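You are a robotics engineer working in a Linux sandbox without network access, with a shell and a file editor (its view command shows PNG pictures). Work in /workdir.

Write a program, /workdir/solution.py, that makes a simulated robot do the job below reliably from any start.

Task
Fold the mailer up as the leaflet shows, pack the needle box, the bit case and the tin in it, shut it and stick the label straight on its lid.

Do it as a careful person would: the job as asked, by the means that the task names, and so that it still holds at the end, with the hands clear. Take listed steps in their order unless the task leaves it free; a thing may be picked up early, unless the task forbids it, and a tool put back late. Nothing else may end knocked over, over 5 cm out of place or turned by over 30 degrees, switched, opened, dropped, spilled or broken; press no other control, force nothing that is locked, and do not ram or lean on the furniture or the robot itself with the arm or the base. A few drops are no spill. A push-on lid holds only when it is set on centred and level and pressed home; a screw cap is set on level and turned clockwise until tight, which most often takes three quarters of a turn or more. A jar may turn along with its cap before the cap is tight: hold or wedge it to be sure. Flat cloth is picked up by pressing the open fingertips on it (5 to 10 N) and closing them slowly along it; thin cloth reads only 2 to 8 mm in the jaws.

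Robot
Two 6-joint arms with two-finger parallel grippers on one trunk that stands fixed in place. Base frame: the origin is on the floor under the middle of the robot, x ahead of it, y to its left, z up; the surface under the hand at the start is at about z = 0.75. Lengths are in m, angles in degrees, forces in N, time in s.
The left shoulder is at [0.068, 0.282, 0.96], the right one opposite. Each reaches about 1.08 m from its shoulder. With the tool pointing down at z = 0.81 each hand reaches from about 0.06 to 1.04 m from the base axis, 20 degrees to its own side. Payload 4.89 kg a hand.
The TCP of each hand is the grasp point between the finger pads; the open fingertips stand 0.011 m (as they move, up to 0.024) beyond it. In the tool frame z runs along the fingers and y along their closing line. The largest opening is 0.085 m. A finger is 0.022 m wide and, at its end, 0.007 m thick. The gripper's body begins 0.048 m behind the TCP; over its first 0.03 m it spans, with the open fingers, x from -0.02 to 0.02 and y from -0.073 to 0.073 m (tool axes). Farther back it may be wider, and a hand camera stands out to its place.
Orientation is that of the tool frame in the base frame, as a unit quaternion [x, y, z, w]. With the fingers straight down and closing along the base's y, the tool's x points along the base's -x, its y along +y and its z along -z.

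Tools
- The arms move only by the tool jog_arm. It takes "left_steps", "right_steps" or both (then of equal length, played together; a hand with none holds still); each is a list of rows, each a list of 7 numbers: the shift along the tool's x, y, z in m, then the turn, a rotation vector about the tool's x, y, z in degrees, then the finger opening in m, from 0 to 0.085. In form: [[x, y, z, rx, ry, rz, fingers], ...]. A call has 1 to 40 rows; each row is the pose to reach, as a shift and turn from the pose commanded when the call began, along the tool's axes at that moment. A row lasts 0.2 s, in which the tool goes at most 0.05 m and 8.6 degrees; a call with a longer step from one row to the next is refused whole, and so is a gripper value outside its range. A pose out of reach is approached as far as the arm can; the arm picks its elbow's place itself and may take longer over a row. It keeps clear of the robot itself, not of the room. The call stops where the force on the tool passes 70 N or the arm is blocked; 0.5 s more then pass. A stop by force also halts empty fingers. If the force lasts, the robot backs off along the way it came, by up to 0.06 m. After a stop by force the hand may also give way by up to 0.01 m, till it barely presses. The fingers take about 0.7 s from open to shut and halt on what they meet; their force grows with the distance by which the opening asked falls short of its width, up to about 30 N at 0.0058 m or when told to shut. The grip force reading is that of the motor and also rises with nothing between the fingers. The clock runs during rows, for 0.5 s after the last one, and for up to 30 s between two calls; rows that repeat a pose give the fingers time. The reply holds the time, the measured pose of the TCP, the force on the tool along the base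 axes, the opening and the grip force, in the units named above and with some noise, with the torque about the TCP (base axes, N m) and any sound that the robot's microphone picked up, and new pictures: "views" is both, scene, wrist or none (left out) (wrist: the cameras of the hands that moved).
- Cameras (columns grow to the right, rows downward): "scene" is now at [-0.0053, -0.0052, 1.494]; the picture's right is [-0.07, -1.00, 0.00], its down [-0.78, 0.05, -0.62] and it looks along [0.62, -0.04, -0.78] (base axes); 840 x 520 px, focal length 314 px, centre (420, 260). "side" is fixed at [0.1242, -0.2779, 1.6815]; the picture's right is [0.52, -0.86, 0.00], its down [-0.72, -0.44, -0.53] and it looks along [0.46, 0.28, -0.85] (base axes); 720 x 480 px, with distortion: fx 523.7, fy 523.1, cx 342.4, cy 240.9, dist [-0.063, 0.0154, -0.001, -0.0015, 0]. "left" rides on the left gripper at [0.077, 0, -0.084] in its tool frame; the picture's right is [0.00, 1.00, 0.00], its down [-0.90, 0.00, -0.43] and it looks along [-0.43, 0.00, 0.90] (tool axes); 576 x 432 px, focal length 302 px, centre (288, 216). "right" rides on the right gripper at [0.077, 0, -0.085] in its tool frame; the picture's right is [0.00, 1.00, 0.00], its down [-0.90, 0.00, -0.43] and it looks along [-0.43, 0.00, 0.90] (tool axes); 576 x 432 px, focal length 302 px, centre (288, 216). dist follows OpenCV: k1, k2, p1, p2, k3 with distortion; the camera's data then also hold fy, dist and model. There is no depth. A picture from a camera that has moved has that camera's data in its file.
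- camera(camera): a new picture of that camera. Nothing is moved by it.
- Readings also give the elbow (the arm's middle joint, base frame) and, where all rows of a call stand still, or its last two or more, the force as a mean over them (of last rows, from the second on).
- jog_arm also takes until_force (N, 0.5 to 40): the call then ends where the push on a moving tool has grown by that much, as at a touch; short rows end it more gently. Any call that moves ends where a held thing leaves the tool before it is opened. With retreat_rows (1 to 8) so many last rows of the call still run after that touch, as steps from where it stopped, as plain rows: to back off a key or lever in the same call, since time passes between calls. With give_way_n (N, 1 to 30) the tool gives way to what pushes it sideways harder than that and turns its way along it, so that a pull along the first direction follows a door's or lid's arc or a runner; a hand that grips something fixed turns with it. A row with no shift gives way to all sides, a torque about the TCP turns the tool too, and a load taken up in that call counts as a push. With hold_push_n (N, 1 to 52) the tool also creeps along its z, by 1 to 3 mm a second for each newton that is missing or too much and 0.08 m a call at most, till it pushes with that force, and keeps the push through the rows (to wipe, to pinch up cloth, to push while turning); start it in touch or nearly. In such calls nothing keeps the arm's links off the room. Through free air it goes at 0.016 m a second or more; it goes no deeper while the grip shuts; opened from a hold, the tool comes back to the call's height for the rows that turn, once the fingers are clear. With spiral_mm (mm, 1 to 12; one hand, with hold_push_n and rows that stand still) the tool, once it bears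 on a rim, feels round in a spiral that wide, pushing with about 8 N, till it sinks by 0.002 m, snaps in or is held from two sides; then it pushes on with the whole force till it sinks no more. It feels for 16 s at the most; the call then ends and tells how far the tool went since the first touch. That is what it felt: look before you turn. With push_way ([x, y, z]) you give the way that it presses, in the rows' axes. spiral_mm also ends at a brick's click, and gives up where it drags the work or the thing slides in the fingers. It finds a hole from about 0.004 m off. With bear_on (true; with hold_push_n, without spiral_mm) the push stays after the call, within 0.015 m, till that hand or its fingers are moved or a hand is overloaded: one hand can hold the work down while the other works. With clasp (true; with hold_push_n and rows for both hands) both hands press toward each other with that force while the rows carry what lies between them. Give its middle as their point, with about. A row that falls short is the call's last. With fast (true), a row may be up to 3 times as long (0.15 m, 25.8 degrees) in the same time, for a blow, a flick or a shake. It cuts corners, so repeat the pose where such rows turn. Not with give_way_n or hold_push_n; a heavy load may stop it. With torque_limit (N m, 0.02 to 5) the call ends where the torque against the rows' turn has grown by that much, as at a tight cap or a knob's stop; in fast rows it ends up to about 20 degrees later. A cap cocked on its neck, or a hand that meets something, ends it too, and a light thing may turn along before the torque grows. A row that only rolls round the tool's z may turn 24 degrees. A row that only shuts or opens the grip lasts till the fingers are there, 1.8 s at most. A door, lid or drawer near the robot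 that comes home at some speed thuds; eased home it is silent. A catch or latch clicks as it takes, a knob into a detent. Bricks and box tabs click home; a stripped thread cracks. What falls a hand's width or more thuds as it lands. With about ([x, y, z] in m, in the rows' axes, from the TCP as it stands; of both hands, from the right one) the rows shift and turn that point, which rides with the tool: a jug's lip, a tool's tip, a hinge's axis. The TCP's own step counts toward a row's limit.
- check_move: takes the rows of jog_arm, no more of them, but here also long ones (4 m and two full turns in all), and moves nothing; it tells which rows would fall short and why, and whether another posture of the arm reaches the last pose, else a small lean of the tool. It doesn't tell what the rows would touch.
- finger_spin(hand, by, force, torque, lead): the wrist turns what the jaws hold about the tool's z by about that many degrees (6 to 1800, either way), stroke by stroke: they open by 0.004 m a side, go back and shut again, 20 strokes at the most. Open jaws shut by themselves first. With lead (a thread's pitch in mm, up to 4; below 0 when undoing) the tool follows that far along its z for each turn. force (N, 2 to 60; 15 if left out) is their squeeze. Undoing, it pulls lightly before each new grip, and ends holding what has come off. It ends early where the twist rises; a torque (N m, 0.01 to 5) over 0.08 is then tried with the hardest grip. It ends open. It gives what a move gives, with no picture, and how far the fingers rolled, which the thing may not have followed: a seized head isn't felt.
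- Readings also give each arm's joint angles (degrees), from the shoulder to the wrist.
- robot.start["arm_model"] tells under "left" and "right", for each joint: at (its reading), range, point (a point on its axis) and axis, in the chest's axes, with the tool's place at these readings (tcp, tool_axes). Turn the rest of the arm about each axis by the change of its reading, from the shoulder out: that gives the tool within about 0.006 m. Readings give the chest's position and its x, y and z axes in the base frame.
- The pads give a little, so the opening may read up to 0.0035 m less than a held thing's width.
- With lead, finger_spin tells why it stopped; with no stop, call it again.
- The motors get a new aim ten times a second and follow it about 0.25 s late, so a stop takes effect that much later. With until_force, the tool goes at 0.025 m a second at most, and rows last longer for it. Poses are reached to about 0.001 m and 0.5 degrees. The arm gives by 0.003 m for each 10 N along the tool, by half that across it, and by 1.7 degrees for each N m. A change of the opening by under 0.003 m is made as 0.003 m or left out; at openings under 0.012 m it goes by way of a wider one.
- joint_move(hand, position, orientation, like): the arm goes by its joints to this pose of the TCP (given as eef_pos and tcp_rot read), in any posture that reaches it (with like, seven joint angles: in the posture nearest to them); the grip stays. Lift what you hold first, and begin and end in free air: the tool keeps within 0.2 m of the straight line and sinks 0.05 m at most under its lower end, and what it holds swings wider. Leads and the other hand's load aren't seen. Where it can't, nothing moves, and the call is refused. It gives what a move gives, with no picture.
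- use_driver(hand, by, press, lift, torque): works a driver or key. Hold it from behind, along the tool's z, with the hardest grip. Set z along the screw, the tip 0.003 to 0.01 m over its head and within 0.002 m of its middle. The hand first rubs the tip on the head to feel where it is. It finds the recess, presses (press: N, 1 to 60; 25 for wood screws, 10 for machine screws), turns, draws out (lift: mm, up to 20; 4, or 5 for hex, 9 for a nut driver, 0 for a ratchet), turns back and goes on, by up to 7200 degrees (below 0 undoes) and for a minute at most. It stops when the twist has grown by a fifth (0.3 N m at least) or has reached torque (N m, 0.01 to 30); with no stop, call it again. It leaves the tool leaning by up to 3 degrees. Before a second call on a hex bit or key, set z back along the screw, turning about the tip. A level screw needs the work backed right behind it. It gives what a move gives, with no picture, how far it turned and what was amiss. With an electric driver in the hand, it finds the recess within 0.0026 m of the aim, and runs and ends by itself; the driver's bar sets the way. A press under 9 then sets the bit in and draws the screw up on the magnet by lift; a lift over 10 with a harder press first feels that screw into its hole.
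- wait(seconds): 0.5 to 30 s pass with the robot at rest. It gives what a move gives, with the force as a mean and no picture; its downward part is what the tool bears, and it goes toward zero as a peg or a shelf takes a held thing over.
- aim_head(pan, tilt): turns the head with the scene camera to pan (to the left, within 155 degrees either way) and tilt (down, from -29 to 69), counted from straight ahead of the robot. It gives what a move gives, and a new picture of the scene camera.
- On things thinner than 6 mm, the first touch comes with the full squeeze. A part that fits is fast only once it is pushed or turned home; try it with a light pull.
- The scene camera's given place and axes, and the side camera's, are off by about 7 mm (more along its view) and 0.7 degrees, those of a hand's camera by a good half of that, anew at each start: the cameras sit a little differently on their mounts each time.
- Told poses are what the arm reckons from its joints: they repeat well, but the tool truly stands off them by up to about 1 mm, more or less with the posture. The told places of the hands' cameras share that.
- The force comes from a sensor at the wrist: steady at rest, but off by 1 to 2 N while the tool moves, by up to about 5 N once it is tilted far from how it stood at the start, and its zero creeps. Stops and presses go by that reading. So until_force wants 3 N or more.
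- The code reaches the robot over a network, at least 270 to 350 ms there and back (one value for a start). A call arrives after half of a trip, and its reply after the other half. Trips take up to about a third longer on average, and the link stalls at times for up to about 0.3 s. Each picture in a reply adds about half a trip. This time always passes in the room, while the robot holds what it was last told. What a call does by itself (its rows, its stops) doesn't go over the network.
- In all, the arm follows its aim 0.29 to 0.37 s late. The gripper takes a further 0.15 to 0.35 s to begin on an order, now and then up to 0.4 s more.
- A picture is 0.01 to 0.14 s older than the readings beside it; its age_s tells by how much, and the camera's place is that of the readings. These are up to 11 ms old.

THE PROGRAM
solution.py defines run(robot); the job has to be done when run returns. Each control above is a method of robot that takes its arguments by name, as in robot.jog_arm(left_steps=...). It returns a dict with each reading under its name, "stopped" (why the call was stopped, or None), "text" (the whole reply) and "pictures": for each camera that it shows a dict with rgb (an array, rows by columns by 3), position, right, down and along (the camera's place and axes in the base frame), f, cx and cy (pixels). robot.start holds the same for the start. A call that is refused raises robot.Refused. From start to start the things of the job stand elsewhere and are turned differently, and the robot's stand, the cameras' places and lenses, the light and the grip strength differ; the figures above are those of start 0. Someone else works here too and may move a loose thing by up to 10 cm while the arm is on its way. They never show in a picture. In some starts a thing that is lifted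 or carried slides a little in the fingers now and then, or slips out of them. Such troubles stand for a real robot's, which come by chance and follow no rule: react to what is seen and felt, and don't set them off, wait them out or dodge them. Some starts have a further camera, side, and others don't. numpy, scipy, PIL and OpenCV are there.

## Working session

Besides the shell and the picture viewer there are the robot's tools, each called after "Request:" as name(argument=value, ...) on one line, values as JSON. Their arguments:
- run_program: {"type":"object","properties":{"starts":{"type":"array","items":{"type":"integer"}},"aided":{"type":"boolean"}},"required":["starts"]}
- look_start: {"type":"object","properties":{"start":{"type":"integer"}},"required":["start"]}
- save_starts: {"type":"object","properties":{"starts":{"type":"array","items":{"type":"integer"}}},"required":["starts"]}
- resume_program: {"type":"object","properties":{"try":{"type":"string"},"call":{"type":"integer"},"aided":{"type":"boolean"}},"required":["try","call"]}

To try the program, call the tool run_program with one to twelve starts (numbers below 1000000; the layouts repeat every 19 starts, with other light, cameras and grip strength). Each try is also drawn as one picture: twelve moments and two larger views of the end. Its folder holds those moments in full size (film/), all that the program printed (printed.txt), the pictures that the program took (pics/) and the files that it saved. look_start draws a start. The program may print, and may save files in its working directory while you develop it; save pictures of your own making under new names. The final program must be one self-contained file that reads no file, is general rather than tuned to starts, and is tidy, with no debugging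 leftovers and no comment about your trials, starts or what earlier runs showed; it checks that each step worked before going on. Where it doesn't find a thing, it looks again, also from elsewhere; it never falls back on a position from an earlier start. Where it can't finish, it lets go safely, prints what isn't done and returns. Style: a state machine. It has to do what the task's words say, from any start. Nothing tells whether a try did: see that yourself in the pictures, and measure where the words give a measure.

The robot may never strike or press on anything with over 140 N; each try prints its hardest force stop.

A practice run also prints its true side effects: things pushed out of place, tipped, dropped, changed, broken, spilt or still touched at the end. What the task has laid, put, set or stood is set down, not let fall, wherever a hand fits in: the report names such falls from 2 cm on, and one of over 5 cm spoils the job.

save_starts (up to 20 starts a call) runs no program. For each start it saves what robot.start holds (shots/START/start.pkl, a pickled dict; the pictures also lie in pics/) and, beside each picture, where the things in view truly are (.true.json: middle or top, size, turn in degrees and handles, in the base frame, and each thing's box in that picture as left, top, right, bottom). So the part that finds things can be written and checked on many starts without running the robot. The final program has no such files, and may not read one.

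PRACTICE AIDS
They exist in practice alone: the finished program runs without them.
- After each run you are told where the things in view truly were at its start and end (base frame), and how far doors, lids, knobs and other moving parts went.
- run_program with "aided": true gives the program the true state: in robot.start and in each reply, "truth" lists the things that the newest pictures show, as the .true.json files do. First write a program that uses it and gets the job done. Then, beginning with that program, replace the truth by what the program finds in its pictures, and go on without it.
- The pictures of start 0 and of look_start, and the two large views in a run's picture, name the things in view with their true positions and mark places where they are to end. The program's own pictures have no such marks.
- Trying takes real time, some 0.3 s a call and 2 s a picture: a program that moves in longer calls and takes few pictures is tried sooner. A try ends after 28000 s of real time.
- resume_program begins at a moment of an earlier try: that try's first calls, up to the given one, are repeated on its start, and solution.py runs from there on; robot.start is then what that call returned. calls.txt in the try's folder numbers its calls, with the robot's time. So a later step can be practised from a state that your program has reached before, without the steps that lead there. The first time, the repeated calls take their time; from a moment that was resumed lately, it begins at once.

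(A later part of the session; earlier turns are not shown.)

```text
truly, at the start (base frame, m): mailer middle [0.627, -0.001, 0.752], turned -72.0 degrees; needle box middle [0.577, 0.328, 0.759], turned -3.0 degrees; mailer inside top [0.631, 0.0, 0.753], turned -72.0 degrees; bit case middle [0.691, 0.206, 0.758], turned -102.0 degrees; tin middle [0.806, 0.316, 0.758], turned 1.0 degrees; label middle [0.501, -0.318, 0.826], turned -118.0 degrees; mailer right front ear middle [0.581, -0.141, 0.752], turned to 0.0 degrees (shut 90.0, open 0.0); mailer front wall middle [0.544, -0.028, 0.752], turned to -0.0 degrees (shut 90.0, open 0.0); mailer right outer wall middle [0.668, -0.127, 0.752], turned to 0.0 degrees (shut 90.0, open 0.0); mailer right wall top middle [0.68, -0.163, 0.752], turned to -0.0 degrees (shut 90.0, open 0.0); label feeder middle [0.555, -0.347, 0.787], turned -118.0 degrees; mailer right inner wall middle [0.691, -0.198, 0.752], turned to -0.0 degrees (shut 90.0, open 0.0); mailer left inner wall middle [0.563, 0.195, 0.752], turned to -0.0 degrees (shut 90.0, open 0.0); mailer left wall top middle [0.575, 0.16, 0.752], turned to -0.0 degrees (shut 90.0, open 0.0); mailer right back ear middle [0.746, -0.088, 0.752], turned to -0.0 degrees (shut 90.0, open 0.0); mailer left front ear middle [0.508, 0.085, 0.752], turned to 0.0 degrees (shut 90.0, open 0.0)
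truly, at the end (base frame, m): mailer middle [0.566, 0.104, 0.751], turned -95.0 degrees; needle box middle [0.57, 0.157, 0.762], turned -4.0 degrees; mailer inside top [0.57, 0.104, 0.753], turned -95.0 degrees; bit case middle [0.565, 0.045, 0.761], turned 178.0 degrees; tin middle [0.564, 0.098, 0.761], turned -51.0 degrees; label middle [0.564, 0.083, 0.819], turned -95.0 degrees; mailer left wall top middle [0.574, 0.199, 0.82], turned to 88.1 degrees (shut 90.0, open 0.0); mailer right wall top middle [0.558, 0.009, 0.82], turned to 86.5 degrees (shut 90.0, open 0.0); mailer left front ear middle [0.543, 0.201, 0.784], turned to 89.5 degrees (shut 90.0, open 0.0); mailer right front ear middle [0.527, 0.012, 0.784], turned to 89.7 degrees (shut 90.0, open 0.0); mailer left outer wall middle [0.574, 0.202, 0.786], turned to 89.6 degrees (shut 90.0, open 0.0); mailer right outer wall middle [0.558, 0.006, 0.786], turned to 89.6 degrees (shut 90.0, open 0.0); mailer left lid wing middle [0.575, 0.189, 0.792], turned to 93.9 degrees (shut 90.0, open 0.0); mailer left inner wall middle [0.573, 0.195, 0.786], turned to 91.3 degrees (shut 90.0, open 0.0); mailer right lid wing middle [0.56, 0.019, 0.792], turned to 94.0 degrees (shut 90.0, open 0.0); mailer right inner wall middle [0.558, 0.013, 0.786], turned to 92.9 degrees (shut 90.0, open 0.0)
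truly, parts that move: mailer right front ear turns from 90 (shut) to 0 (open) degrees: 0 at the start, -35 to 161.1 on the way, 89.7 at the end; mailer front wall turns from 90 (shut) to 0 (open) degrees: -0 at the start, -0.1 to 147.9 on the way, 89.3 at the end; mailer right outer wall turns from 90 (shut) to 0 (open) degrees: 0 at the start, -0.1 to 90.4 on the way, 89.6 at the end; mailer right wall top turns from 90 (shut) to 0 (open) degrees: -0 at the start, -3.1 to 88.4 on the way, 86.5 at the end; mailer right inner wall turns from 90 (shut) to 0 (open) degrees: -0 at the start, -0 to 126.6 on the way, 92.9 at the end; mailer left inner wall turns from 90 (shut) to 0 (open) degrees: -0 at the start, -0 to 128.9 on the way, 91.3 at the end; mailer left wall top turns from 90 (shut) to 0 (open) degrees: -0 at the start, -3 to 90.2 on the way, 88.1 at the end; mailer right back ear turns from 90 (shut) to 0 (open) degrees: -0 at the start, -13.1 to 158.6 on the way, 89.5 at the end
left undone: None

start 32: the program ran to its end; ended at 1175 s after 648 calls; force stops 0; side effects: none; picture: runs/036_start32/film.png
truly, at the start (base frame, m): mailer middle [0.49, -0.159, 0.752], turned -126.0 degrees; needle box middle [0.393, 0.087, 0.759], turned 7.0 degrees; mailer inside top [0.493, -0.162, 0.753], turned -126.0 degrees; bit case middle [0.557, 0.31, 0.758], turned -174.0 degrees; tin middle [0.641, 0.129, 0.758], turned 26.0 degrees; label middle [0.438, -0.462, 0.826], turned -98.0 degrees; label feeder middle [0.498, -0.47, 0.787], turned -98.0 degrees; mailer right lid wing middle [0.564, -0.353, 0.751], turned to 0.0 degrees (shut 90.0, open 0.0); mailer tuck flap middle [0.697, -0.312, 0.751], turned to 0.0 degrees (shut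 90.0, open 0.0); mailer lid middle [0.631, -0.263, 0.751], turned to 0.0 degrees (shut 90.0, open 0.0); mailer right back ear middle [0.489, -0.306, 0.752], turned to -0.0 degrees (shut 90.0, open 0.0); mailer back wall middle [0.561, -0.211, 0.752], turned to 0.0 degrees (shut 90.0, open 0.0); mailer left lid wing middle [0.697, -0.172, 0.751], turned to 0.0 degrees (shut 90.0, open 0.0); mailer left inner wall middle [0.612, 0.007, 0.752], turned to -0.0 degrees (shut 90.0, open 0.0); mailer right outer wall middle [0.412, -0.266, 0.752], turned to 0.0 degrees (shut 90.0, open 0.0); mailer right wall top middle [0.389, -0.296, 0.752], turned to -0.0 degrees (shut 90.0, open 0.0)
truly, at the end (base frame, m): mailer middle [0.469, 0.104, 0.751], turned -92.0 degrees; needle box middle [0.474, 0.156, 0.762], turned -1.0 degrees; mailer inside top [0.473, 0.104, 0.753], turned -92.0 degrees; bit case middle [0.47, 0.046, 0.761], turned 180.0 degrees; tin middle [0.468, 0.099, 0.761], turned 25.0 degrees; label middle [0.469, 0.086, 0.819], turned -92.0 degrees; mailer right wall top middle [0.465, 0.009, 0.82], turned to 86.0 degrees (shut 90.0, open 0.0); mailer left wall top middle [0.472, 0.199, 0.82], turned to 89.2 degrees (shut 90.0, open 0.0); mailer right front ear middle [0.434, 0.011, 0.784], turned to 89.7 degrees (shut 90.0, open 0.0); mailer left front ear middle [0.442, 0.201, 0.784], turned to 89.5 degrees (shut 90.0, open 0.0); mailer right outer wall middle [0.465, 0.006, 0.786], turned to 89.6 degrees (shut 90.0, open 0.0); mailer left outer wall middle [0.472, 0.203, 0.786], turned to 89.6 degrees (shut 90.0, open 0.0); mailer right inner wall middle [0.465, 0.013, 0.787], turned to 93.3 degrees (shut 90.0, open 0.0); mailer right lid wing middle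 [0.467, 0.019, 0.792], turned to 94.4 degrees (shut 90.0, open 0.0); mailer left lid wing middle [0.474, 0.19, 0.792], turned to 93.9 degrees (shut 90.0, open 0.0); mailer left inner wall middle [0.472, 0.196, 0.786], turned to 90.2 degrees (shut 90.0, open 0.0)
truly, parts that move: mailer right lid wing turns from 90 (shut) to 0 (open) degrees: 0 at the start, 0 to 162.4 on the way, 94.4 at the end; mailer tuck flap turns from 90 (shut) to 0 (open) degrees: 0 at the start, 0 to 112 on the way, 88.1 at the end; mailer lid turns from 90 (shut) to 0 (open) degrees: 0 at the start, -2.8 to 91.5 on the way, 91.5 at the end; mailer right back ear turns from 90 (shut) to 0 (open) degrees: -0 at the start, -13.7 to 158.1 on the way, 89.5 at the end; mailer back wall turns from 90 (shut) to 0 (open) degrees: 0 at the start, -0.1 to 148.5 on the way, 91 at the end; mailer left lid wing turns from 90 (shut) to 0 (open) degrees: 0 at the start, 0 to 163.2 on the way, 93.9 at the end; mailer left inner wall turns from 90 (shut) to 0 (open) degrees: -0 at the start, -0 to 126.1 on the way, 90.2 at the end; mailer right outer wall turns from 90 (shut) to 0 (open) degrees: 0 at the start, -0.1 to 90.4 on the way, 89.6 at the end
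left undone: None

start 33: the program ran to its end; ended at 1149 s after 623 calls; force stops 0; side effects: none; picture: runs/036_start33/film.png
truly, at the start (base frame, m): mailer middle [0.672, -0.015, 0.752], turned -111.0 degrees; needle box middle [0.841, 0.312, 0.759], turned 75.0 degrees; mailer inside top [0.675, -0.016, 0.753], turned -111.0 degrees; bit case middle [0.828, 0.191, 0.758], turned 113.0 degrees; tin middle [0.656, 0.322, 0.758], turned 164.0 degrees; label middle [0.672, -0.418, 0.826], turned -75.0 degrees; mailer right front ear middle [0.548, -0.095, 0.752], turned to 0.0 degrees (shut 90.0, open 0.0); mailer right wall top middle [0.61, -0.173, 0.752], turned to -0.0 degrees (shut 90.0, open 0.0); mailer right outer wall middle [0.624, -0.139, 0.752], turned to 0.0 degrees (shut 90.0, open 0.0); mailer right inner wall middle [0.597, -0.208, 0.752], turned to -0.0 degrees (shut 90.0, open 0.0); mailer front wall middle [0.59, 0.017, 0.752], turned to -0.0 degrees (shut 90.0, open 0.0); mailer right back ear middle [0.71, -0.157, 0.752], turned to -0.0 degrees (shut 90.0, open 0.0); mailer back wall middle [0.754, -0.047, 0.752], turned to 0.0 degrees (shut 90.0, open 0.0); mailer left inner wall middle [0.746, 0.178, 0.752], turned to -0.0 degrees (shut 90.0, open 0.0); mailer left front ear middle [0.634, 0.127, 0.752], turned to 0.0 degrees (shut 90.0, open 0.0); mailer right lid wing middle [0.794, -0.182, 0.751], turned to 0.0 degrees (shut 90.0, open 0.0)
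truly, at the end (base frame, m): mailer middle [0.664, 0.124, 0.751], turned -91.0 degrees; needle box middle [0.669, 0.179, 0.762], turned 0.0 degrees; mailer inside top [0.668, 0.124, 0.753], turned -91.0 degrees; bit case middle [0.669, 0.067, 0.761], turned -179.0 degrees; tin middle [0.668, 0.117, 0.761], turned 167.0 degrees; label middle [0.663, 0.106, 0.819], turned -90.0 degrees; mailer left wall top middle [0.666, 0.22, 0.82], turned to 87.4 degrees (shut 90.0, open 0.0); mailer right wall top middle [0.663, 0.029, 0.82], turned to 84.5 degrees (shut 90.0, open 0.0); mailer left front ear middle [0.635, 0.22, 0.784], turned to 89.5 degrees (shut 90.0, open 0.0); mailer left outer wall middle [0.666, 0.223, 0.786], turned to 89.6 degrees (shut 90.0, open 0.0); mailer right front ear middle [0.632, 0.03, 0.784], turned to 89.5 degrees (shut 90.0, open 0.0); mailer right outer wall middle [0.663, 0.026, 0.786], turned to 89.6 degrees (shut 90.0, open 0.0); mailer left lid wing middle [0.667, 0.209, 0.792], turned to 94.4 degrees (shut 90.0, open 0.0); mailer left inner wall middle [0.666, 0.216, 0.786], turned to 92.0 degrees (shut 90.0, open 0.0); mailer right inner wall middle [0.663, 0.033, 0.787], turned to 94.9 degrees (shut 90.0, open 0.0); mailer right lid wing middle [0.665, 0.039, 0.792], turned to 94.5 degrees (shut 90.0, open 0.0)
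truly, parts that move: mailer right front ear turns from 90 (shut) to 0 (open) degrees: 0 at the start, -33.2 to 159.1 on the way, 89.5 at the end; mailer right wall top turns from 90 (shut) to 0 (open) degrees: -0 at the start, -3 to 85.2 on the way, 84.5 at the end; mailer right outer wall turns from 90 (shut) to 0 (open) degrees: 0 at the start, -0.1 to 90.4 on the way, 89.6 at the end; mailer right inner wall turns from 90 (shut) to 0 (open) degrees: -0 at the start, -0 to 126.3 on the way, 94.9 at the end; mailer front wall turns from 90 (shut) to 0 (open) degrees: -0 at the start, -0.1 to 148.1 on the way, 89.4 at the end; mailer right back ear turns from 90 (shut) to 0 (open) degrees: -0 at the start, -13.4 to 159.3 on the way, 89.5 at the end; mailer back wall turns from 90 (shut) to 0 (open) degrees: 0 at the start, -0.1 to 148.3 on the way, 91 at the end; mailer left inner wall turns from 90 (shut) to 0 (open) degrees: -0 at the start, -0 to 126.6 on the way, 92 at the end
left undone: None

start 20: the program ran to its end; ended at 1076 s after 540 calls; force stops 1, the hardest at 70 N; side effects: none; picture: runs/036_start20/film.png
truly, at the start (base frame, m): mailer middle [0.449, 0.074, 0.752], turned -94.0 degrees; needle box middle [0.446, 0.512, 0.759], turned 84.0 degrees; mailer inside top [0.453, 0.074, 0.753], turned -94.0 degrees; bit case middle [0.501, 0.411, 0.758], turned -122.0 degrees; tin middle [0.625, 0.321, 0.758], turned 17.0 degrees; label middle [0.529, -0.23, 0.826], turned -115.0 degrees; mailer right back ear middle [0.527, -0.051, 0.752], turned to -0.0 degrees (shut 90.0, open 0.0); mailer right lid wing middle [0.614, -0.05, 0.751], turned to 0.0 degrees (shut 90.0, open 0.0); label feeder middle [0.584,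 -0.256, 0.787], turned -115.0 degrees; mailer right outer wall middle [0.439, -0.058, 0.752], turned to 0.0 degrees (shut 90.0, open 0.0); mailer right wall top middle [0.437, -0.095, 0.752], turned to -0.0 degrees (shut 90.0, open 0.0); mailer right inner wall middle [0.434, -0.132, 0.752], turned to -0.0 degrees (shut 90.0, open 0.0); mailer back wall middle [0.537, 0.068, 0.752], turned to 0.0 degrees (shut 90.0, open 0.0); mailer lid middle [0.623, 0.062, 0.751], turned to 0.0 degrees (shut 90.0, open 0.0); mailer right front ear middle [0.354, -0.038, 0.752], turned to 0.0 degrees (shut 90.0, open 0.0); mailer tuck flap middle [0.705, 0.056, 0.751], turned to 0.0 degrees (shut 90.0, open 0.0)
truly, at the end (base frame, m): mailer middle [0.462, 0.112, 0.751], turned -91.0 degrees; needle box middle [0.465, 0.165, 0.762], turned 0.0 degrees; mailer inside top [0.466, 0.112, 0.753], turned -91.0 degrees; bit case middle [0.463, 0.052, 0.761], turned -178.0 degrees; tin middle [0.462, 0.107, 0.761], turned 15.0 degrees; label middle [0.463, 0.091, 0.819], turned -91.0 degrees; mailer left wall top middle [0.463, 0.207, 0.82], turned to 89.3 degrees (shut 90.0, open 0.0); mailer right wall top middle [0.461, 0.017, 0.82], turned to 85.9 degrees (shut 90.0, open 0.0); mailer left front ear middle [0.432, 0.207, 0.784], turned to 89.5 degrees (shut 90.0, open 0.0); mailer left outer wall middle [0.463, 0.21, 0.786], turned to 89.6 degrees (shut 90.0, open 0.0); mailer right front ear middle [0.43, 0.017, 0.784], turned to 89.7 degrees (shut 90.0, open 0.0); mailer right outer wall middle [0.461, 0.013, 0.786], turned to 89.6 degrees (shut 90.0, open 0.0); mailer left lid wing middle [0.464, 0.197, 0.792], turned to 93.5 degrees (shut 90.0, open 0.0); mailer left inner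 wall middle [0.463, 0.203, 0.786], turned to 90.1 degrees (shut 90.0, open 0.0); mailer right inner wall middle [0.461, 0.02, 0.787], turned to 93.5 degrees (shut 90.0, open 0.0); mailer right lid wing middle [0.462, 0.027, 0.792], turned to 94.4 degrees (shut 90.0, open 0.0)
truly, parts that move: mailer right back ear turns from 90 (shut) to 0 (open) degrees: -0 at the start, -13.4 to 159.6 on the way, 89.5 at the end; mailer right lid wing turns from 90 (shut) to 0 (open) degrees: 0 at the start, 0 to 162.2 on the way, 94.4 at the end; mailer right outer wall turns from 90 (shut) to 0 (open) degrees: 0 at the start, -0.1 to 90.4 on the way, 89.6 at the end; mailer right wall top turns from 90 (shut) to 0 (open) degrees: -0 at the start, -3.1 to 87.7 on the way, 85.9 at the end; mailer right inner wall turns from 90 (shut) to 0 (open) degrees: -0 at the start, -0 to 125.9 on the way, 93.5 at the end; mailer back wall turns from 90 (shut) to 0 (open) degrees: 0 at the start, -0.2 to 148.3 on the way, 91 at the end; mailer lid turns from 90 (shut) to 0 (open) degrees: 0 at the start, -2.5 to 91.5 on the way, 91.5 at the end; mailer right front ear turns from 90 (shut) to 0 (open) degrees: 0 at the start, -32.4 to 161.1 on the way, 89.7 at the end
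left undone: None

start 30: the program ran to its end; ended at 1092 s after 587 calls; force stops 0; side effects: none; picture: runs/036_start30/film.png
truly, at the start (base frame, m): mailer middle [0.503, -0.057, 0.752], turned -122.0 degrees; needle box middle [0.415, 0.369, 0.759], turned -131.0 degrees; mailer inside top [0.506, -0.059, 0.753], turned -122.0 degrees; bit case middle [0.386, 0.151, 0.758], turned -16.0 degrees; tin middle [0.46, 0.23, 0.758], turned 163.0 degrees; label middle [0.509, -0.379, 0.826], turned -123.0 degrees; mailer back wall middle [0.578, -0.104, 0.752], turned to 0.0 degrees (shut 90.0, open 0.0); mailer lid middle [0.651, -0.149, 0.751], turned to 0.0 degrees (shut 90.0, open 0.0); mailer right back ear middle [0.513, -0.204, 0.752], turned to -0.0 degrees (shut 90.0, open 0.0); mailer left inner wall middle [0.612, 0.118, 0.752], turned to -0.0 degrees (shut 90.0, open 0.0); mailer right lid wing middle [0.591, -0.245, 0.751], turned to 0.0 degrees (shut 90.0, open 0.0); mailer left wall top middle [0.592, 0.087, 0.752], turned to -0.0 degrees (shut 90.0, open 0.0); mailer tuck flap middle [0.721, -0.193, 0.751], turned to 0.0 degrees (shut 90.0, open 0.0); mailer right outer wall middle [0.433, -0.17, 0.752], turned to 0.0 degrees (shut 90.0, open 0.0); mailer left front ear middle [0.492, 0.089, 0.752], turned to 0.0 degrees (shut 90.0, open 0.0); mailer left back ear middle [0.639, -0.002, 0.752], turned to -0.0 degrees (shut 90.0, open 0.0)
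truly, at the end (base frame, m): mailer middle [0.47, 0.126, 0.751], turned -100.0 degrees; needle box middle [0.482, 0.179, 0.762], turned 170.0 degrees; mailer inside top [0.474, 0.125, 0.753], turned -100.0 degrees; bit case middle [0.463, 0.067, 0.761], turned -10.0 degrees; tin middle [0.473, 0.118, 0.761], turned 156.0 degrees; label middle [0.466, 0.106, 0.819], turned -101.0 degrees; mailer left wall top middle [0.487, 0.219, 0.82], turned to 89.6 degrees (shut 90.0, open 0.0); mailer right wall top middle [0.454, 0.032, 0.82], turned to 87.1 degrees (shut 90.0, open 0.0); mailer left front ear middle [0.457, 0.224, 0.784], turned to 89.5 degrees (shut 90.0, open 0.0); mailer right front ear middle [0.424, 0.037, 0.784], turned to 89.7 degrees (shut 90.0, open 0.0); mailer left outer wall middle [0.487, 0.223, 0.786], turned to 89.6 degrees (shut 90.0, open 0.0); mailer right outer wall middle [0.453, 0.028, 0.786], turned to 89.6 degrees (shut 90.0, open 0.0); mailer left lid wing middle [0.487, 0.21, 0.792], turned to 93.1 degrees (shut 90.0, open 0.0); mailer left inner wall middle [0.486, 0.216, 0.786], turned to 89.8 degrees (shut 90.0, open 0.0); mailer right lid wing middle [0.457, 0.041, 0.792], turned to 92.3 degrees (shut 90.0, open 0.0); mailer right inner wall middle [0.455, 0.035, 0.786], turned to 92.3 degrees (shut 90.0, open 0.0)
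truly, parts that move: mailer back wall turns from 90 (shut) to 0 (open) degrees: 0 at the start, -0.4 to 147.3 on the way, 91 at the end; mailer lid turns from 90 (shut) to 0 (open) degrees: 0 at the start, -2.4 to 91.5 on the way, 91.5 at the end; mailer right back ear turns from 90 (shut) to 0 (open) degrees: -0 at the start, -12 to 157.3 on the way, 89.5 at the end; mailer left inner wall turns from 90 (shut) to 0 (open) degrees: -0 at the start, -0 to 127.8 on the way, 89.8 at the end; mailer right lid wing turns from 90 (shut) to 0 (open) degrees: 0 at the start, 0 to 160.4 on the way, 92.3 at the end; mailer left wall top turns from 90 (shut) to 0 (open) degrees: -0 at the start, -2.9 to 91.6 on the way, 89.6 at the end; mailer tuck flap turns from 90 (shut) to 0 (open) degrees: 0 at the start, 0 to 112.3 on the way, 88.1 at the end; mailer right outer wall turns from 90 (shut) to 0 (open) degrees: 0 at the start, -0.1 to 90.4 on the way, 89.6 at the end
left undone: None

start 24: the program ran to its end; ended at 1098 s after 599 calls; force stops 0; side effects: none; picture: runs/036_start24/film.png
truly, at the start (base frame, m): mailer middle [0.612, 0.031, 0.752], turned -99.0 degrees; needle box middle [0.771, 0.245, 0.759], turned -131.0 degrees; mailer inside top [0.616, 0.03, 0.753], turned -99.0 degrees; bit case middle [0.559, 0.278, 0.758], turned -16.0 degrees; tin middle [0.497, 0.196, 0.758], turned 141.0 degrees; label middle [0.511, -0.314, 0.826], turned -120.0 degrees; mailer left inner wall middle [0.643, 0.235, 0.752], turned to -0.0 degrees (shut 90.0, open 0.0); mailer left wall top middle [0.638, 0.199, 0.752], turned to -0.0 degrees (shut 90.0, open 0.0); mailer right wall top middle [0.586, -0.137, 0.752], turned to -0.0 degrees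 (shut 90.0, open 0.0); mailer right inner wall middle [0.58, -0.173, 0.752], turned to -0.0 degrees (shut 90.0, open 0.0); mailer right back ear middle [0.679, -0.1, 0.752], turned to -0.0 degrees (shut 90.0, open 0.0); mailer right outer wall middle [0.592, -0.1, 0.752], turned to 0.0 degrees (shut 90.0, open 0.0); mailer left outer wall middle [0.632, 0.162, 0.752], turned to 0.0 degrees (shut 90.0, open 0.0); mailer left front ear middle [0.544, 0.162, 0.752], turned to 0.0 degrees (shut 90.0, open 0.0); label feeder middle [0.564, -0.344, 0.787], turned -120.0 degrees; mailer right lid wing middle [0.767, -0.107, 0.751], turned to 0.0 degrees (shut 90.0, open 0.0)
truly, at the end (base frame, m): mailer middle [0.567, 0.124, 0.751], turned -92.0 degrees; needle box middle [0.57, 0.177, 0.762], turned 179.0 degrees; mailer inside top [0.571, 0.123, 0.753], turned -92.0 degrees; bit case middle [0.569, 0.067, 0.761], turned 0.0 degrees; tin middle [0.565, 0.119, 0.761], turned 144.0 degrees; label middle [0.566, 0.105, 0.819], turned -92.0 degrees; mailer left wall top middle [0.57, 0.219, 0.82], turned to 86.9 degrees (shut 90.0, open 0.0); mailer right wall top middle [0.564, 0.028, 0.82], turned to 87.2 degrees (shut 90.0, open 0.0); mailer left front ear middle [0.539, 0.219, 0.784], turned to 89.5 degrees (shut 90.0, open 0.0); mailer left outer wall middle [0.57, 0.222, 0.786], turned to 89.6 degrees (shut 90.0, open 0.0); mailer right front ear middle [0.534, 0.029, 0.784], turned to 89.8 degrees (shut 90.0, open 0.0); mailer right outer wall middle [0.564, 0.025, 0.786], turned to 89.6 degrees (shut 90.0, open 0.0); mailer left lid wing middle [0.571, 0.209, 0.792], turned to 92.5 degrees (shut 90.0, open 0.0); mailer left inner wall middle [0.569, 0.215, 0.786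], turned to 92.5 degrees (shut 90.0, open 0.0); mailer right lid wing middle [0.566, 0.038, 0.792], turned to 92.4 degrees (shut 90.0, open 0.0); mailer right inner wall middle [0.565, 0.032, 0.786], turned to 92.2 degrees (shut 90.0, open 0.0)
truly, parts that move: mailer left inner wall turns from 90 (shut) to 0 (open) degrees: -0 at the start, -0 to 126.2 on the way, 92.5 at the end; mailer left wall top turns from 90 (shut) to 0 (open) degrees: -0 at the start, -2.9 to 89.1 on the way, 86.9 at the end; mailer right wall top turns from 90 (shut) to 0 (open) degrees: -0 at the start, -3.2 to 88.7 on the way, 87.2 at the end; mailer right inner wall turns from 90 (shut) to 0 (open) degrees: -0 at the start, -0 to 125.1 on the way, 92.2 at the end; mailer right back ear turns from 90 (shut) to 0 (open) degrees: -0 at the start, -13.2 to 157.2 on the way, 89.5 at the end; mailer right outer wall turns from 90 (shut) to 0 (open) degrees: 0 at the start, 0 to 90.4 on the way, 89.6 at the end; mailer left outer wall turns from 90 (shut) to 0 (open) degrees: 0 at the start, 0 to 90.5 on the way, 89.6 at the end; mailer left front ear turns from 90 (shut) to 0 (open) degrees: 0 at the start, -27.8 to 159.5 on the way, 89.5 at the end
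left undone: None
```

```bash
cd /workdir && mkdir -p backup && cp -r dev/src backup/src_036 && ls backup runs | head -100 && wc -l dev/src/*
```

```text
backup:
src_026
src_028
src_029
src_031
src_034
src_036

runs:
002_start4
003_start4
004_start4
005_start10
005_start12
005_start15
005_start16
005_start4
005_start5
006_start12
006_start15
006_start16
006_start4
007_start12
007_start15
007_start4
008_start16
008_start4
009_start12
009_start15
009_start4
010_start15
010_start16
010_start4
010_start5
011_start15
011_start4
012_start15
013_start15
014_start15
015_start15
016_start15
017_start15
018_start15
019_start15
020_start15
021_start15
022_start15
023_start15
024_start15
025_start15
026_start15
027_start13
027_start3
027_start4
027_start5
027_start9
028_start17
029_start13
029_start15
029_start17
029_start18
029_start2
029_start9
030_start13
030_start15
030_start17
030_start18
030_start2
030_start5
030_start7
030_start9
031_start1
031_start12
031_start13
031_start15
031_start17
031_start2
031_start5
031_start9
032_start13
033_start13
034_start19
034_start20
034_start22
034_start23
034_start24
034_start25
034_start26
034_start30
034_start32
034_start33
034_start35
034_start36
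035_start20
036_start20
036_start21
036_start24
036_start27
036_start28
036_start29
  300 dev/src/a_core.py
  325 dev/src/b_eyes.py
  286 dev/src/c_fold.py
  108 dev/src/d_pack.py
   75 dev/src/e_label.py
  238 dev/src/f_job.py
   73 dev/src/z_dev.py
 1405 total
```

```bash
cd /workdir && grep -H "^Could" runs/036_start*/log.txt; cat dev/build.sh
```

```text
runs/036_start20/log.txt:Could not roll and lock the left wall: stopped in row 6 (right hand): the force on the tool passed its limit at 70 N (the readings are from after the stop); the commanded pose is now the measured one
runs/036_start21/log.txt:Could not slide the blank to a free place: the blank did not follow
runs/036_start21/log.txt:Could not pack the needle box: stopped in row 14 (left hand): the held thing left the tool; the commanded pose is now the measured one
runs/036_start24/log.txt:Could not move the things out of the way: stopped in row 10 (left hand): the held thing left the tool; the commanded pose is now the measured one
runs/036_start24/log.txt:Could not slide the blank to a free place: the blank did not follow
runs/036_start27/log.txt:Could not slide the blank to a free place: the blank did not follow
runs/036_start27/log.txt:Could not slide the blank to a free place: the blank did not follow
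runs/036_start28/log.txt:Could not slide the blank to a free place: the blank did not follow
runs/036_start28/log.txt:Could not pack the tin: stopped in row 2 (left hand): the held thing left the tool; the commanded pose is now the measured one
runs/036_start28/log.txt:Could not pack the tin: stopped in row 12 (left hand): the held thing left the tool; the commanded pose is now the measured one
runs/036_start29/log.txt:Could not slide the blank to a free place: the blank did not follow
runs/036_start29/log.txt:Could not slide the blank to a free place: the blank did not follow
runs/036_start29/log.txt:Could not slide the blank to a free place: the blank did not follow
runs/036_start29/log.txt:Could not slide the blank to a free place: the blank did not follow
runs/036_start29/log.txt:Could not slide the blank to a free place: the blank did not follow
runs/036_start29/log.txt:Could not slide the blank to a free place: the blank did not follow
runs/036_start31/log.txt:Could not move the things out of the way: stopped in row 9 (left hand): the held thing left the tool; the commanded pose is now the measured one
runs/036_start31/log.txt:Could not slide the blank to a free place: the blank did not follow
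runs/036_start32/log.txt:Could not slide the blank to a free place: the blank did not follow
runs/036_start32/log.txt:Could not slide the blank to a free place: the blank did not follow
runs/036_start33/log.txt:Could not move the things out of the way: stopped in row 6 (left hand): the held thing left the tool; the commanded pose is now the measured one
runs/036_start33/log.txt:Could not move the things out of the way: the tin is not where it was
runs/036_start33/log.txt:Could not pack the bit case: stopped in row 11 (left hand): the held thing left the tool; the commanded pose is now the measured one
runs/036_start37/log.txt:Could not slide the blank to a free place: the blank did not follow
runs/036_start37/log.txt:Could not pack the tin: stopped in row 14 (left hand): the held thing left the tool; the commanded pose is now the measured one
#!/bin/bash
# dev/build.sh [extra.py] : parts + dev harness (+ extra)
cd /workdir; cat dev/src/[a-y]_*.py dev/src/z_dev.py "$@" > solution.py; python3 -c "import ast;ast.parse(open('solution.py').read())"; python3 -m pyflakes solution.py 2>/dev/null; date
```

```bash
cd /workdir && cat dev/src/a_core.py
```

```text
"""Fold a roll-end mailer, pack three things in it, shut it and label it.

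Lengths are in mm and angles in degrees, except where a robot call wants metres.
The mailer's frame has its origin under the middle of the base panel, x along the
long side to the right, y toward the lid and z up.
"""
import re
from collections import defaultdict, namedtuple
from functools import partial

import cv2
import numpy as np
from scipy import ndimage, optimize
from scipy.spatial.transform import Rotation

X, Y, Z = np.eye(3)
HAND = {-1: "left", 1: "right"}
TABLE = 750.0
CARD = 3.0
PAD = 8.0
OPEN = 85.0
UNKNOWN = float("nan")

Pose = namedtuple("Pose", "p R gap")


class Trouble(Exception):
    """A step did not work out."""


# ---------------------------------------------------------------- geometry

def vec(*v):
    return np.array(v, float)


def unit(v):
    return np.asarray(v, float) / np.linalg.norm(v)


def sin(a):
    return np.sin(np.radians(a))


def cos(a):
    return np.cos(np.radians(a))


def turn(axis, angle):
    return Rotation.from_rotvec(unit(axis) * np.radians(angle)).as_matrix()


def angle_between(Ra, Rb):
    return np.degrees(Rotation.from_matrix(Ra.T @ Rb).magnitude())


def wrap(angle, period=360):
    return (angle + period / 2) % period - period / 2


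def steps(start, end, size):
    """Even steps from start (left out) to end."""
    return np.linspace(start, end, int(np.ceil(abs(end - start) / size)) + 1)[1:]


def tool_axes(up, cam):
    """Tool frame whose wrist lies toward up and whose camera lies toward cam."""
    z = -unit(up)
    x = unit(cam - z * (cam @ z))
    return np.column_stack([x, np.cross(z, x), z])


def tip_length(gap):
    """How far the fingertips stand beyond the TCP at this opening."""
    return np.sqrt(57.5 ** 2 - (gap / 2 - 5.7) ** 2) - 33.0


class Place:
    """A frame that lies on the table."""

    def __init__(self, x, y, yaw, z=TABLE):
        self.origin, self.yaw, self.R = vec(x, y, z), yaw, turn(Z, yaw)

    def world(self, p):
        return np.asarray(p, float) @ self.R.T + self.origin

    def local(self, p):
        return (np.asarray(p, float) - self.origin) @ self.R

    def offset(self, other, period=360):
        """How far apart two places are; a degree counts as 2 mm."""
        return np.linalg.norm([*(self.origin - other.origin)[:2], 2 * wrap(self.yaw - other.yaw, period)])

    def pose(self, tip, up, cam, gap=0.0, width=None):
        """Hand pose with the middle of the fingertips at tip; width is what the jaws really span."""
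        R = self.R @ tool_axes(np.asarray(up, float), np.asarray(cam, float))
        return Pose(self.world(tip) - R[:, 2] * tip_length(gap if width is None else width), R, gap)


class Panel:
    """A panel's middle plane: o on its hinge, u outward from it, e along it, n the way it folds."""

    def __init__(self, o, u, e, n):
        self.o, self.u, self.e, self.n = o, u, e, n

    def folded(self, a):
        return Panel(self.o, cos(a) * self.u + sin(a) * self.n, self.e, cos(a) * self.n - sin(a) * self.u)

    def beyond(self, r):
        return Panel(self.o + r * self.u, self.u, self.e, self.n)

    def beside(self, t):
        return Panel(self.o + t * self.e, np.sign(t) * self.e, self.u, self.n)

    def at(self, r, t=0.0, h=0.0):
        return self.o + r * self.u + t * self.e + h * self.n


EAR, INNER, WING, FLAP, LID, WALL = 49.0, 66.4, 58.5, 62.5, 105.4, 68.5  # the panels' lengths
NOTCH = (154.0, 69.0)  # where shut fingertips fit between an ear and a side wall of the blank
SHUT, FEEDER = 70.0, 76.0  # the heights of the shut lid and of the label on its feeder


def long_wall(end, a):
    """The back (end = 1) or front (end = -1) wall."""
    return Panel(vec(0, 54 * end, CARD / 2), end * Y, X, Z).folded(a)


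def ear(side, end, wall, a):
    return long_wall(end, wall).beside(95 * side).folded(a)


def outer_wall(side, a):
    return Panel(vec(98.3 * side, 0, CARD / 2), side * X, Y, Z).folded(a)


def inner_wall(side, outer, roll):
    return outer_wall(side, outer).beyond(68.1).folded(roll / 2).beyond(6.7).folded(roll / 2)


def lid(a, wall=90):
    return long_wall(1, wall).beyond(67.6).folded(a)


def wing(side, a, lid_angle=0):
    return lid(lid_angle).beside(87.5 * side).folded(a)


def flap(a, lid_angle=0):
    return lid(lid_angle).beyond(LID).folded(a)


# ---------------------------------------------------------------- arms

def wrist_of(side, p, R):
    """Arm's stretch (shoulder to wrist), the wrist's bend and its roll for a tool pose."""
    z = R[:, 2]
    d = p - 242 * z - vec(60, -420 * side, 960)
    azimuth = np.degrees(np.arctan2(d[1], d[0]) - side * np.arcsin(min(1, 134 / np.hypot(d[0], d[1]))))
    normal = vec(-sin(azimuth), cos(azimuth), 0)
    axis = unit(np.cross(z, normal))
    stretch = np.linalg.norm(d - 100 * axis - 134 * side * normal)
    bend = np.degrees(np.arccos(np.clip(side * z @ normal, -1, 1)))
    roll = np.degrees(np.arctan2(np.cross(R[:, 0], axis) @ z, -axis @ R[:, 0]))
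    return stretch, bend, roll


class Arms:
    """Keeps the commanded poses and turns paths of poses into jog_arm calls. Hands are -1 (left) and 1."""

    def __init__(self, robot):
        self.robot, self.reply = robot, robot.start
        self.aim = {side: self.measured(side) for side in HAND}
        self.bearing, self.clicks = set(), 0

    def measured(self, side):
        name = HAND[side]
        return Pose(1000 * np.array(self.reply[name + "_eef_pos"]),
                    Rotation.from_quat(self.reply[name + "_tcp_rot"]).as_matrix(), self.opening(side))

    def opening(self, side):
        return float(np.clip(1000 * self.reply[HAND[side] + "_finger_gap"], 0, OPEN))

    def force(self, side):
        return np.array(self.reply[HAND[side] + "_contact_force"])

    def tip(self, side):
        pose = self.measured(side)
        return pose.p + pose.R[:, 2] * tip_length(pose.gap)

    def resync(self, side):
        self.aim[side] = self.measured(side)._replace(gap=self.aim[side].gap)

    def rows(self, side, poses, speed, spin):
        """Fill in the rows between the poses; the wrist rolls within its range, not by the short way."""
        out, a = [], self.aim[side]
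        for b in poses:
            swing = np.cross(a.R[:, 2], b.R[:, 2])
            tilt = np.degrees(np.arctan2(np.linalg.norm(swing), a.R[:, 2] @ b.R[:, 2]))
            swing = swing if tilt > 1e-6 else X
            rest = (turn(swing, tilt) @ a.R).T @ b.R
            roll = np.degrees(np.arctan2(rest[1, 0], rest[0, 0]))
            wanted = wrist_of(side, b.p, b.R)[2] - wrist_of(side, a.p, a.R)[2]
            if abs(roll) > 20:
                roll += 360 * round((wanted - roll) / 360)
            n = int(max(1, np.ceil(np.linalg.norm(b.p - a.p) / speed), np.ceil(np.hypot(tilt, roll) / spin)))
            for t in np.arange(1, n + 1) / n:
                out.append(Pose(a.p + t * (b.p - a.p), turn(swing, t * tilt) @ a.R @ turn(Z, t * roll), b.gap))
            a = b
        return out

    def move(self, paths, speed=45.0, spin=8.3, views="none", holding=False, **options):
        """Play the paths (hand -> poses); speed and spin are per row. Returns why it stopped, or None."""
        for _ in range(12):
            rows = {side: self.rows(side, poses, speed, spin) for side, poses in paths.items()}
            count = max(map(len, rows.values()))
            rows = {side: r + [r[-1]] * (count - len(r)) for side, r in rows.items()}
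            done = min(count, 40)
            for side, poses in rows.items():
                a = self.aim[side]
                options[HAND[side] + "_steps"] = [
                    [*(a.R.T @ (b.p - a.p) / 1000).tolist(),
                     *np.degrees(Rotation.from_matrix(a.R.T @ b.R).as_rotvec()).tolist(), float(b.gap) / 1000]
                    for b in poses[:done]]
            self.reply = self.robot.jog_arm(views=views if done == count else "none", **options)
            self.listen()
            stopped = self.reply["stopped"]
            row = re.search(r"row (\d+)", stopped or "")
            reached = min(int(row.group(1)), done) if row else done
            for side, poses in rows.items():
                self.aim[side] = poses[reached - 1]
                if stopped or self.lag(side) > 20:
                    self.resync(side)
            brushed = stopped and "left the tool" in stopped and not holding
            if not brushed and (stopped or done == count):
                break
            paths = {side: poses[reached - bool(brushed):] for side, poses in rows.items()}
        return stopped

    def lag(self, side):
        pose, aim = self.measured(side), self.aim[side]
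        return max(np.linalg.norm(pose.p - aim.p), 2 * angle_between(pose.R, aim.R))

    def go(self, side, *poses, **options):
        """A move of one hand that has to run to its end."""
        self.both({side: poses}, **options)

    def both(self, paths, **options):
        stopped = self.move(paths, **options)
        if stopped:
            raise Trouble(stopped)

    def arrive(self, side, *poses, **options):
        """A move that ends in free air, exactly at its last pose."""
        self.go(side, *poses, **options)
        if self.lag(side) > 1.5:
            self.resync(side)
        if np.linalg.norm(self.aim[side].p - poses[-1].p) > 1e-6:
            self.go(side, poses[-1], **options)
            if self.lag(side) > 4 or np.linalg.norm(self.aim[side].p - poses[-1].p) > 1e-6:
                raise Trouble(f"the {HAND[side]} hand does not get to its place")

    def shifted(self, side, shift, gap=None):
        a = self.aim[side]
        return Pose(a.p + shift, a.R, a.gap if gap is None else gap)

    def backed(self, side, distance, gap=None):
        return self.shifted(side, -distance * self.aim[side].R[:, 2], gap)

    def grip(self, side, gap):
        self.go(side, self.aim[side]._replace(gap=gap))
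        return self.opening(side)

    def touch(self, side, depth, force=3.0):
        """Go down till the hand meets something; returns whether it did."""
        return bool(self.move({side: [self.shifted(side, -depth * Z)]}, speed=1.2, until_force=force))

    def bear(self, side, force):
        """Press down and keep pressing."""
        down = self.aim[side].R.T @ -Z
        self.bearing.add(side)
        self.go(side, *[self.aim[side]] * 6, hold_push_n=force, bear_on=True, push_way=down.tolist())
        self.resync(side)
        if self.force(side)[2] < force / 2:
            raise Trouble("the holding hand finds nothing to press on")

    def unbear(self, side):
        if side in self.bearing:
            self.bearing.remove(side)
            self.resync(side)
            self.move({side: [self.shifted(side, 28 * Z)]})
            self.resync(side)

    def wait(self, seconds):
        self.reply = self.robot.wait(seconds=seconds)
        self.listen()

    def listen(self):
        self.clicks += str(self.reply.get("heard")).count("click")
```

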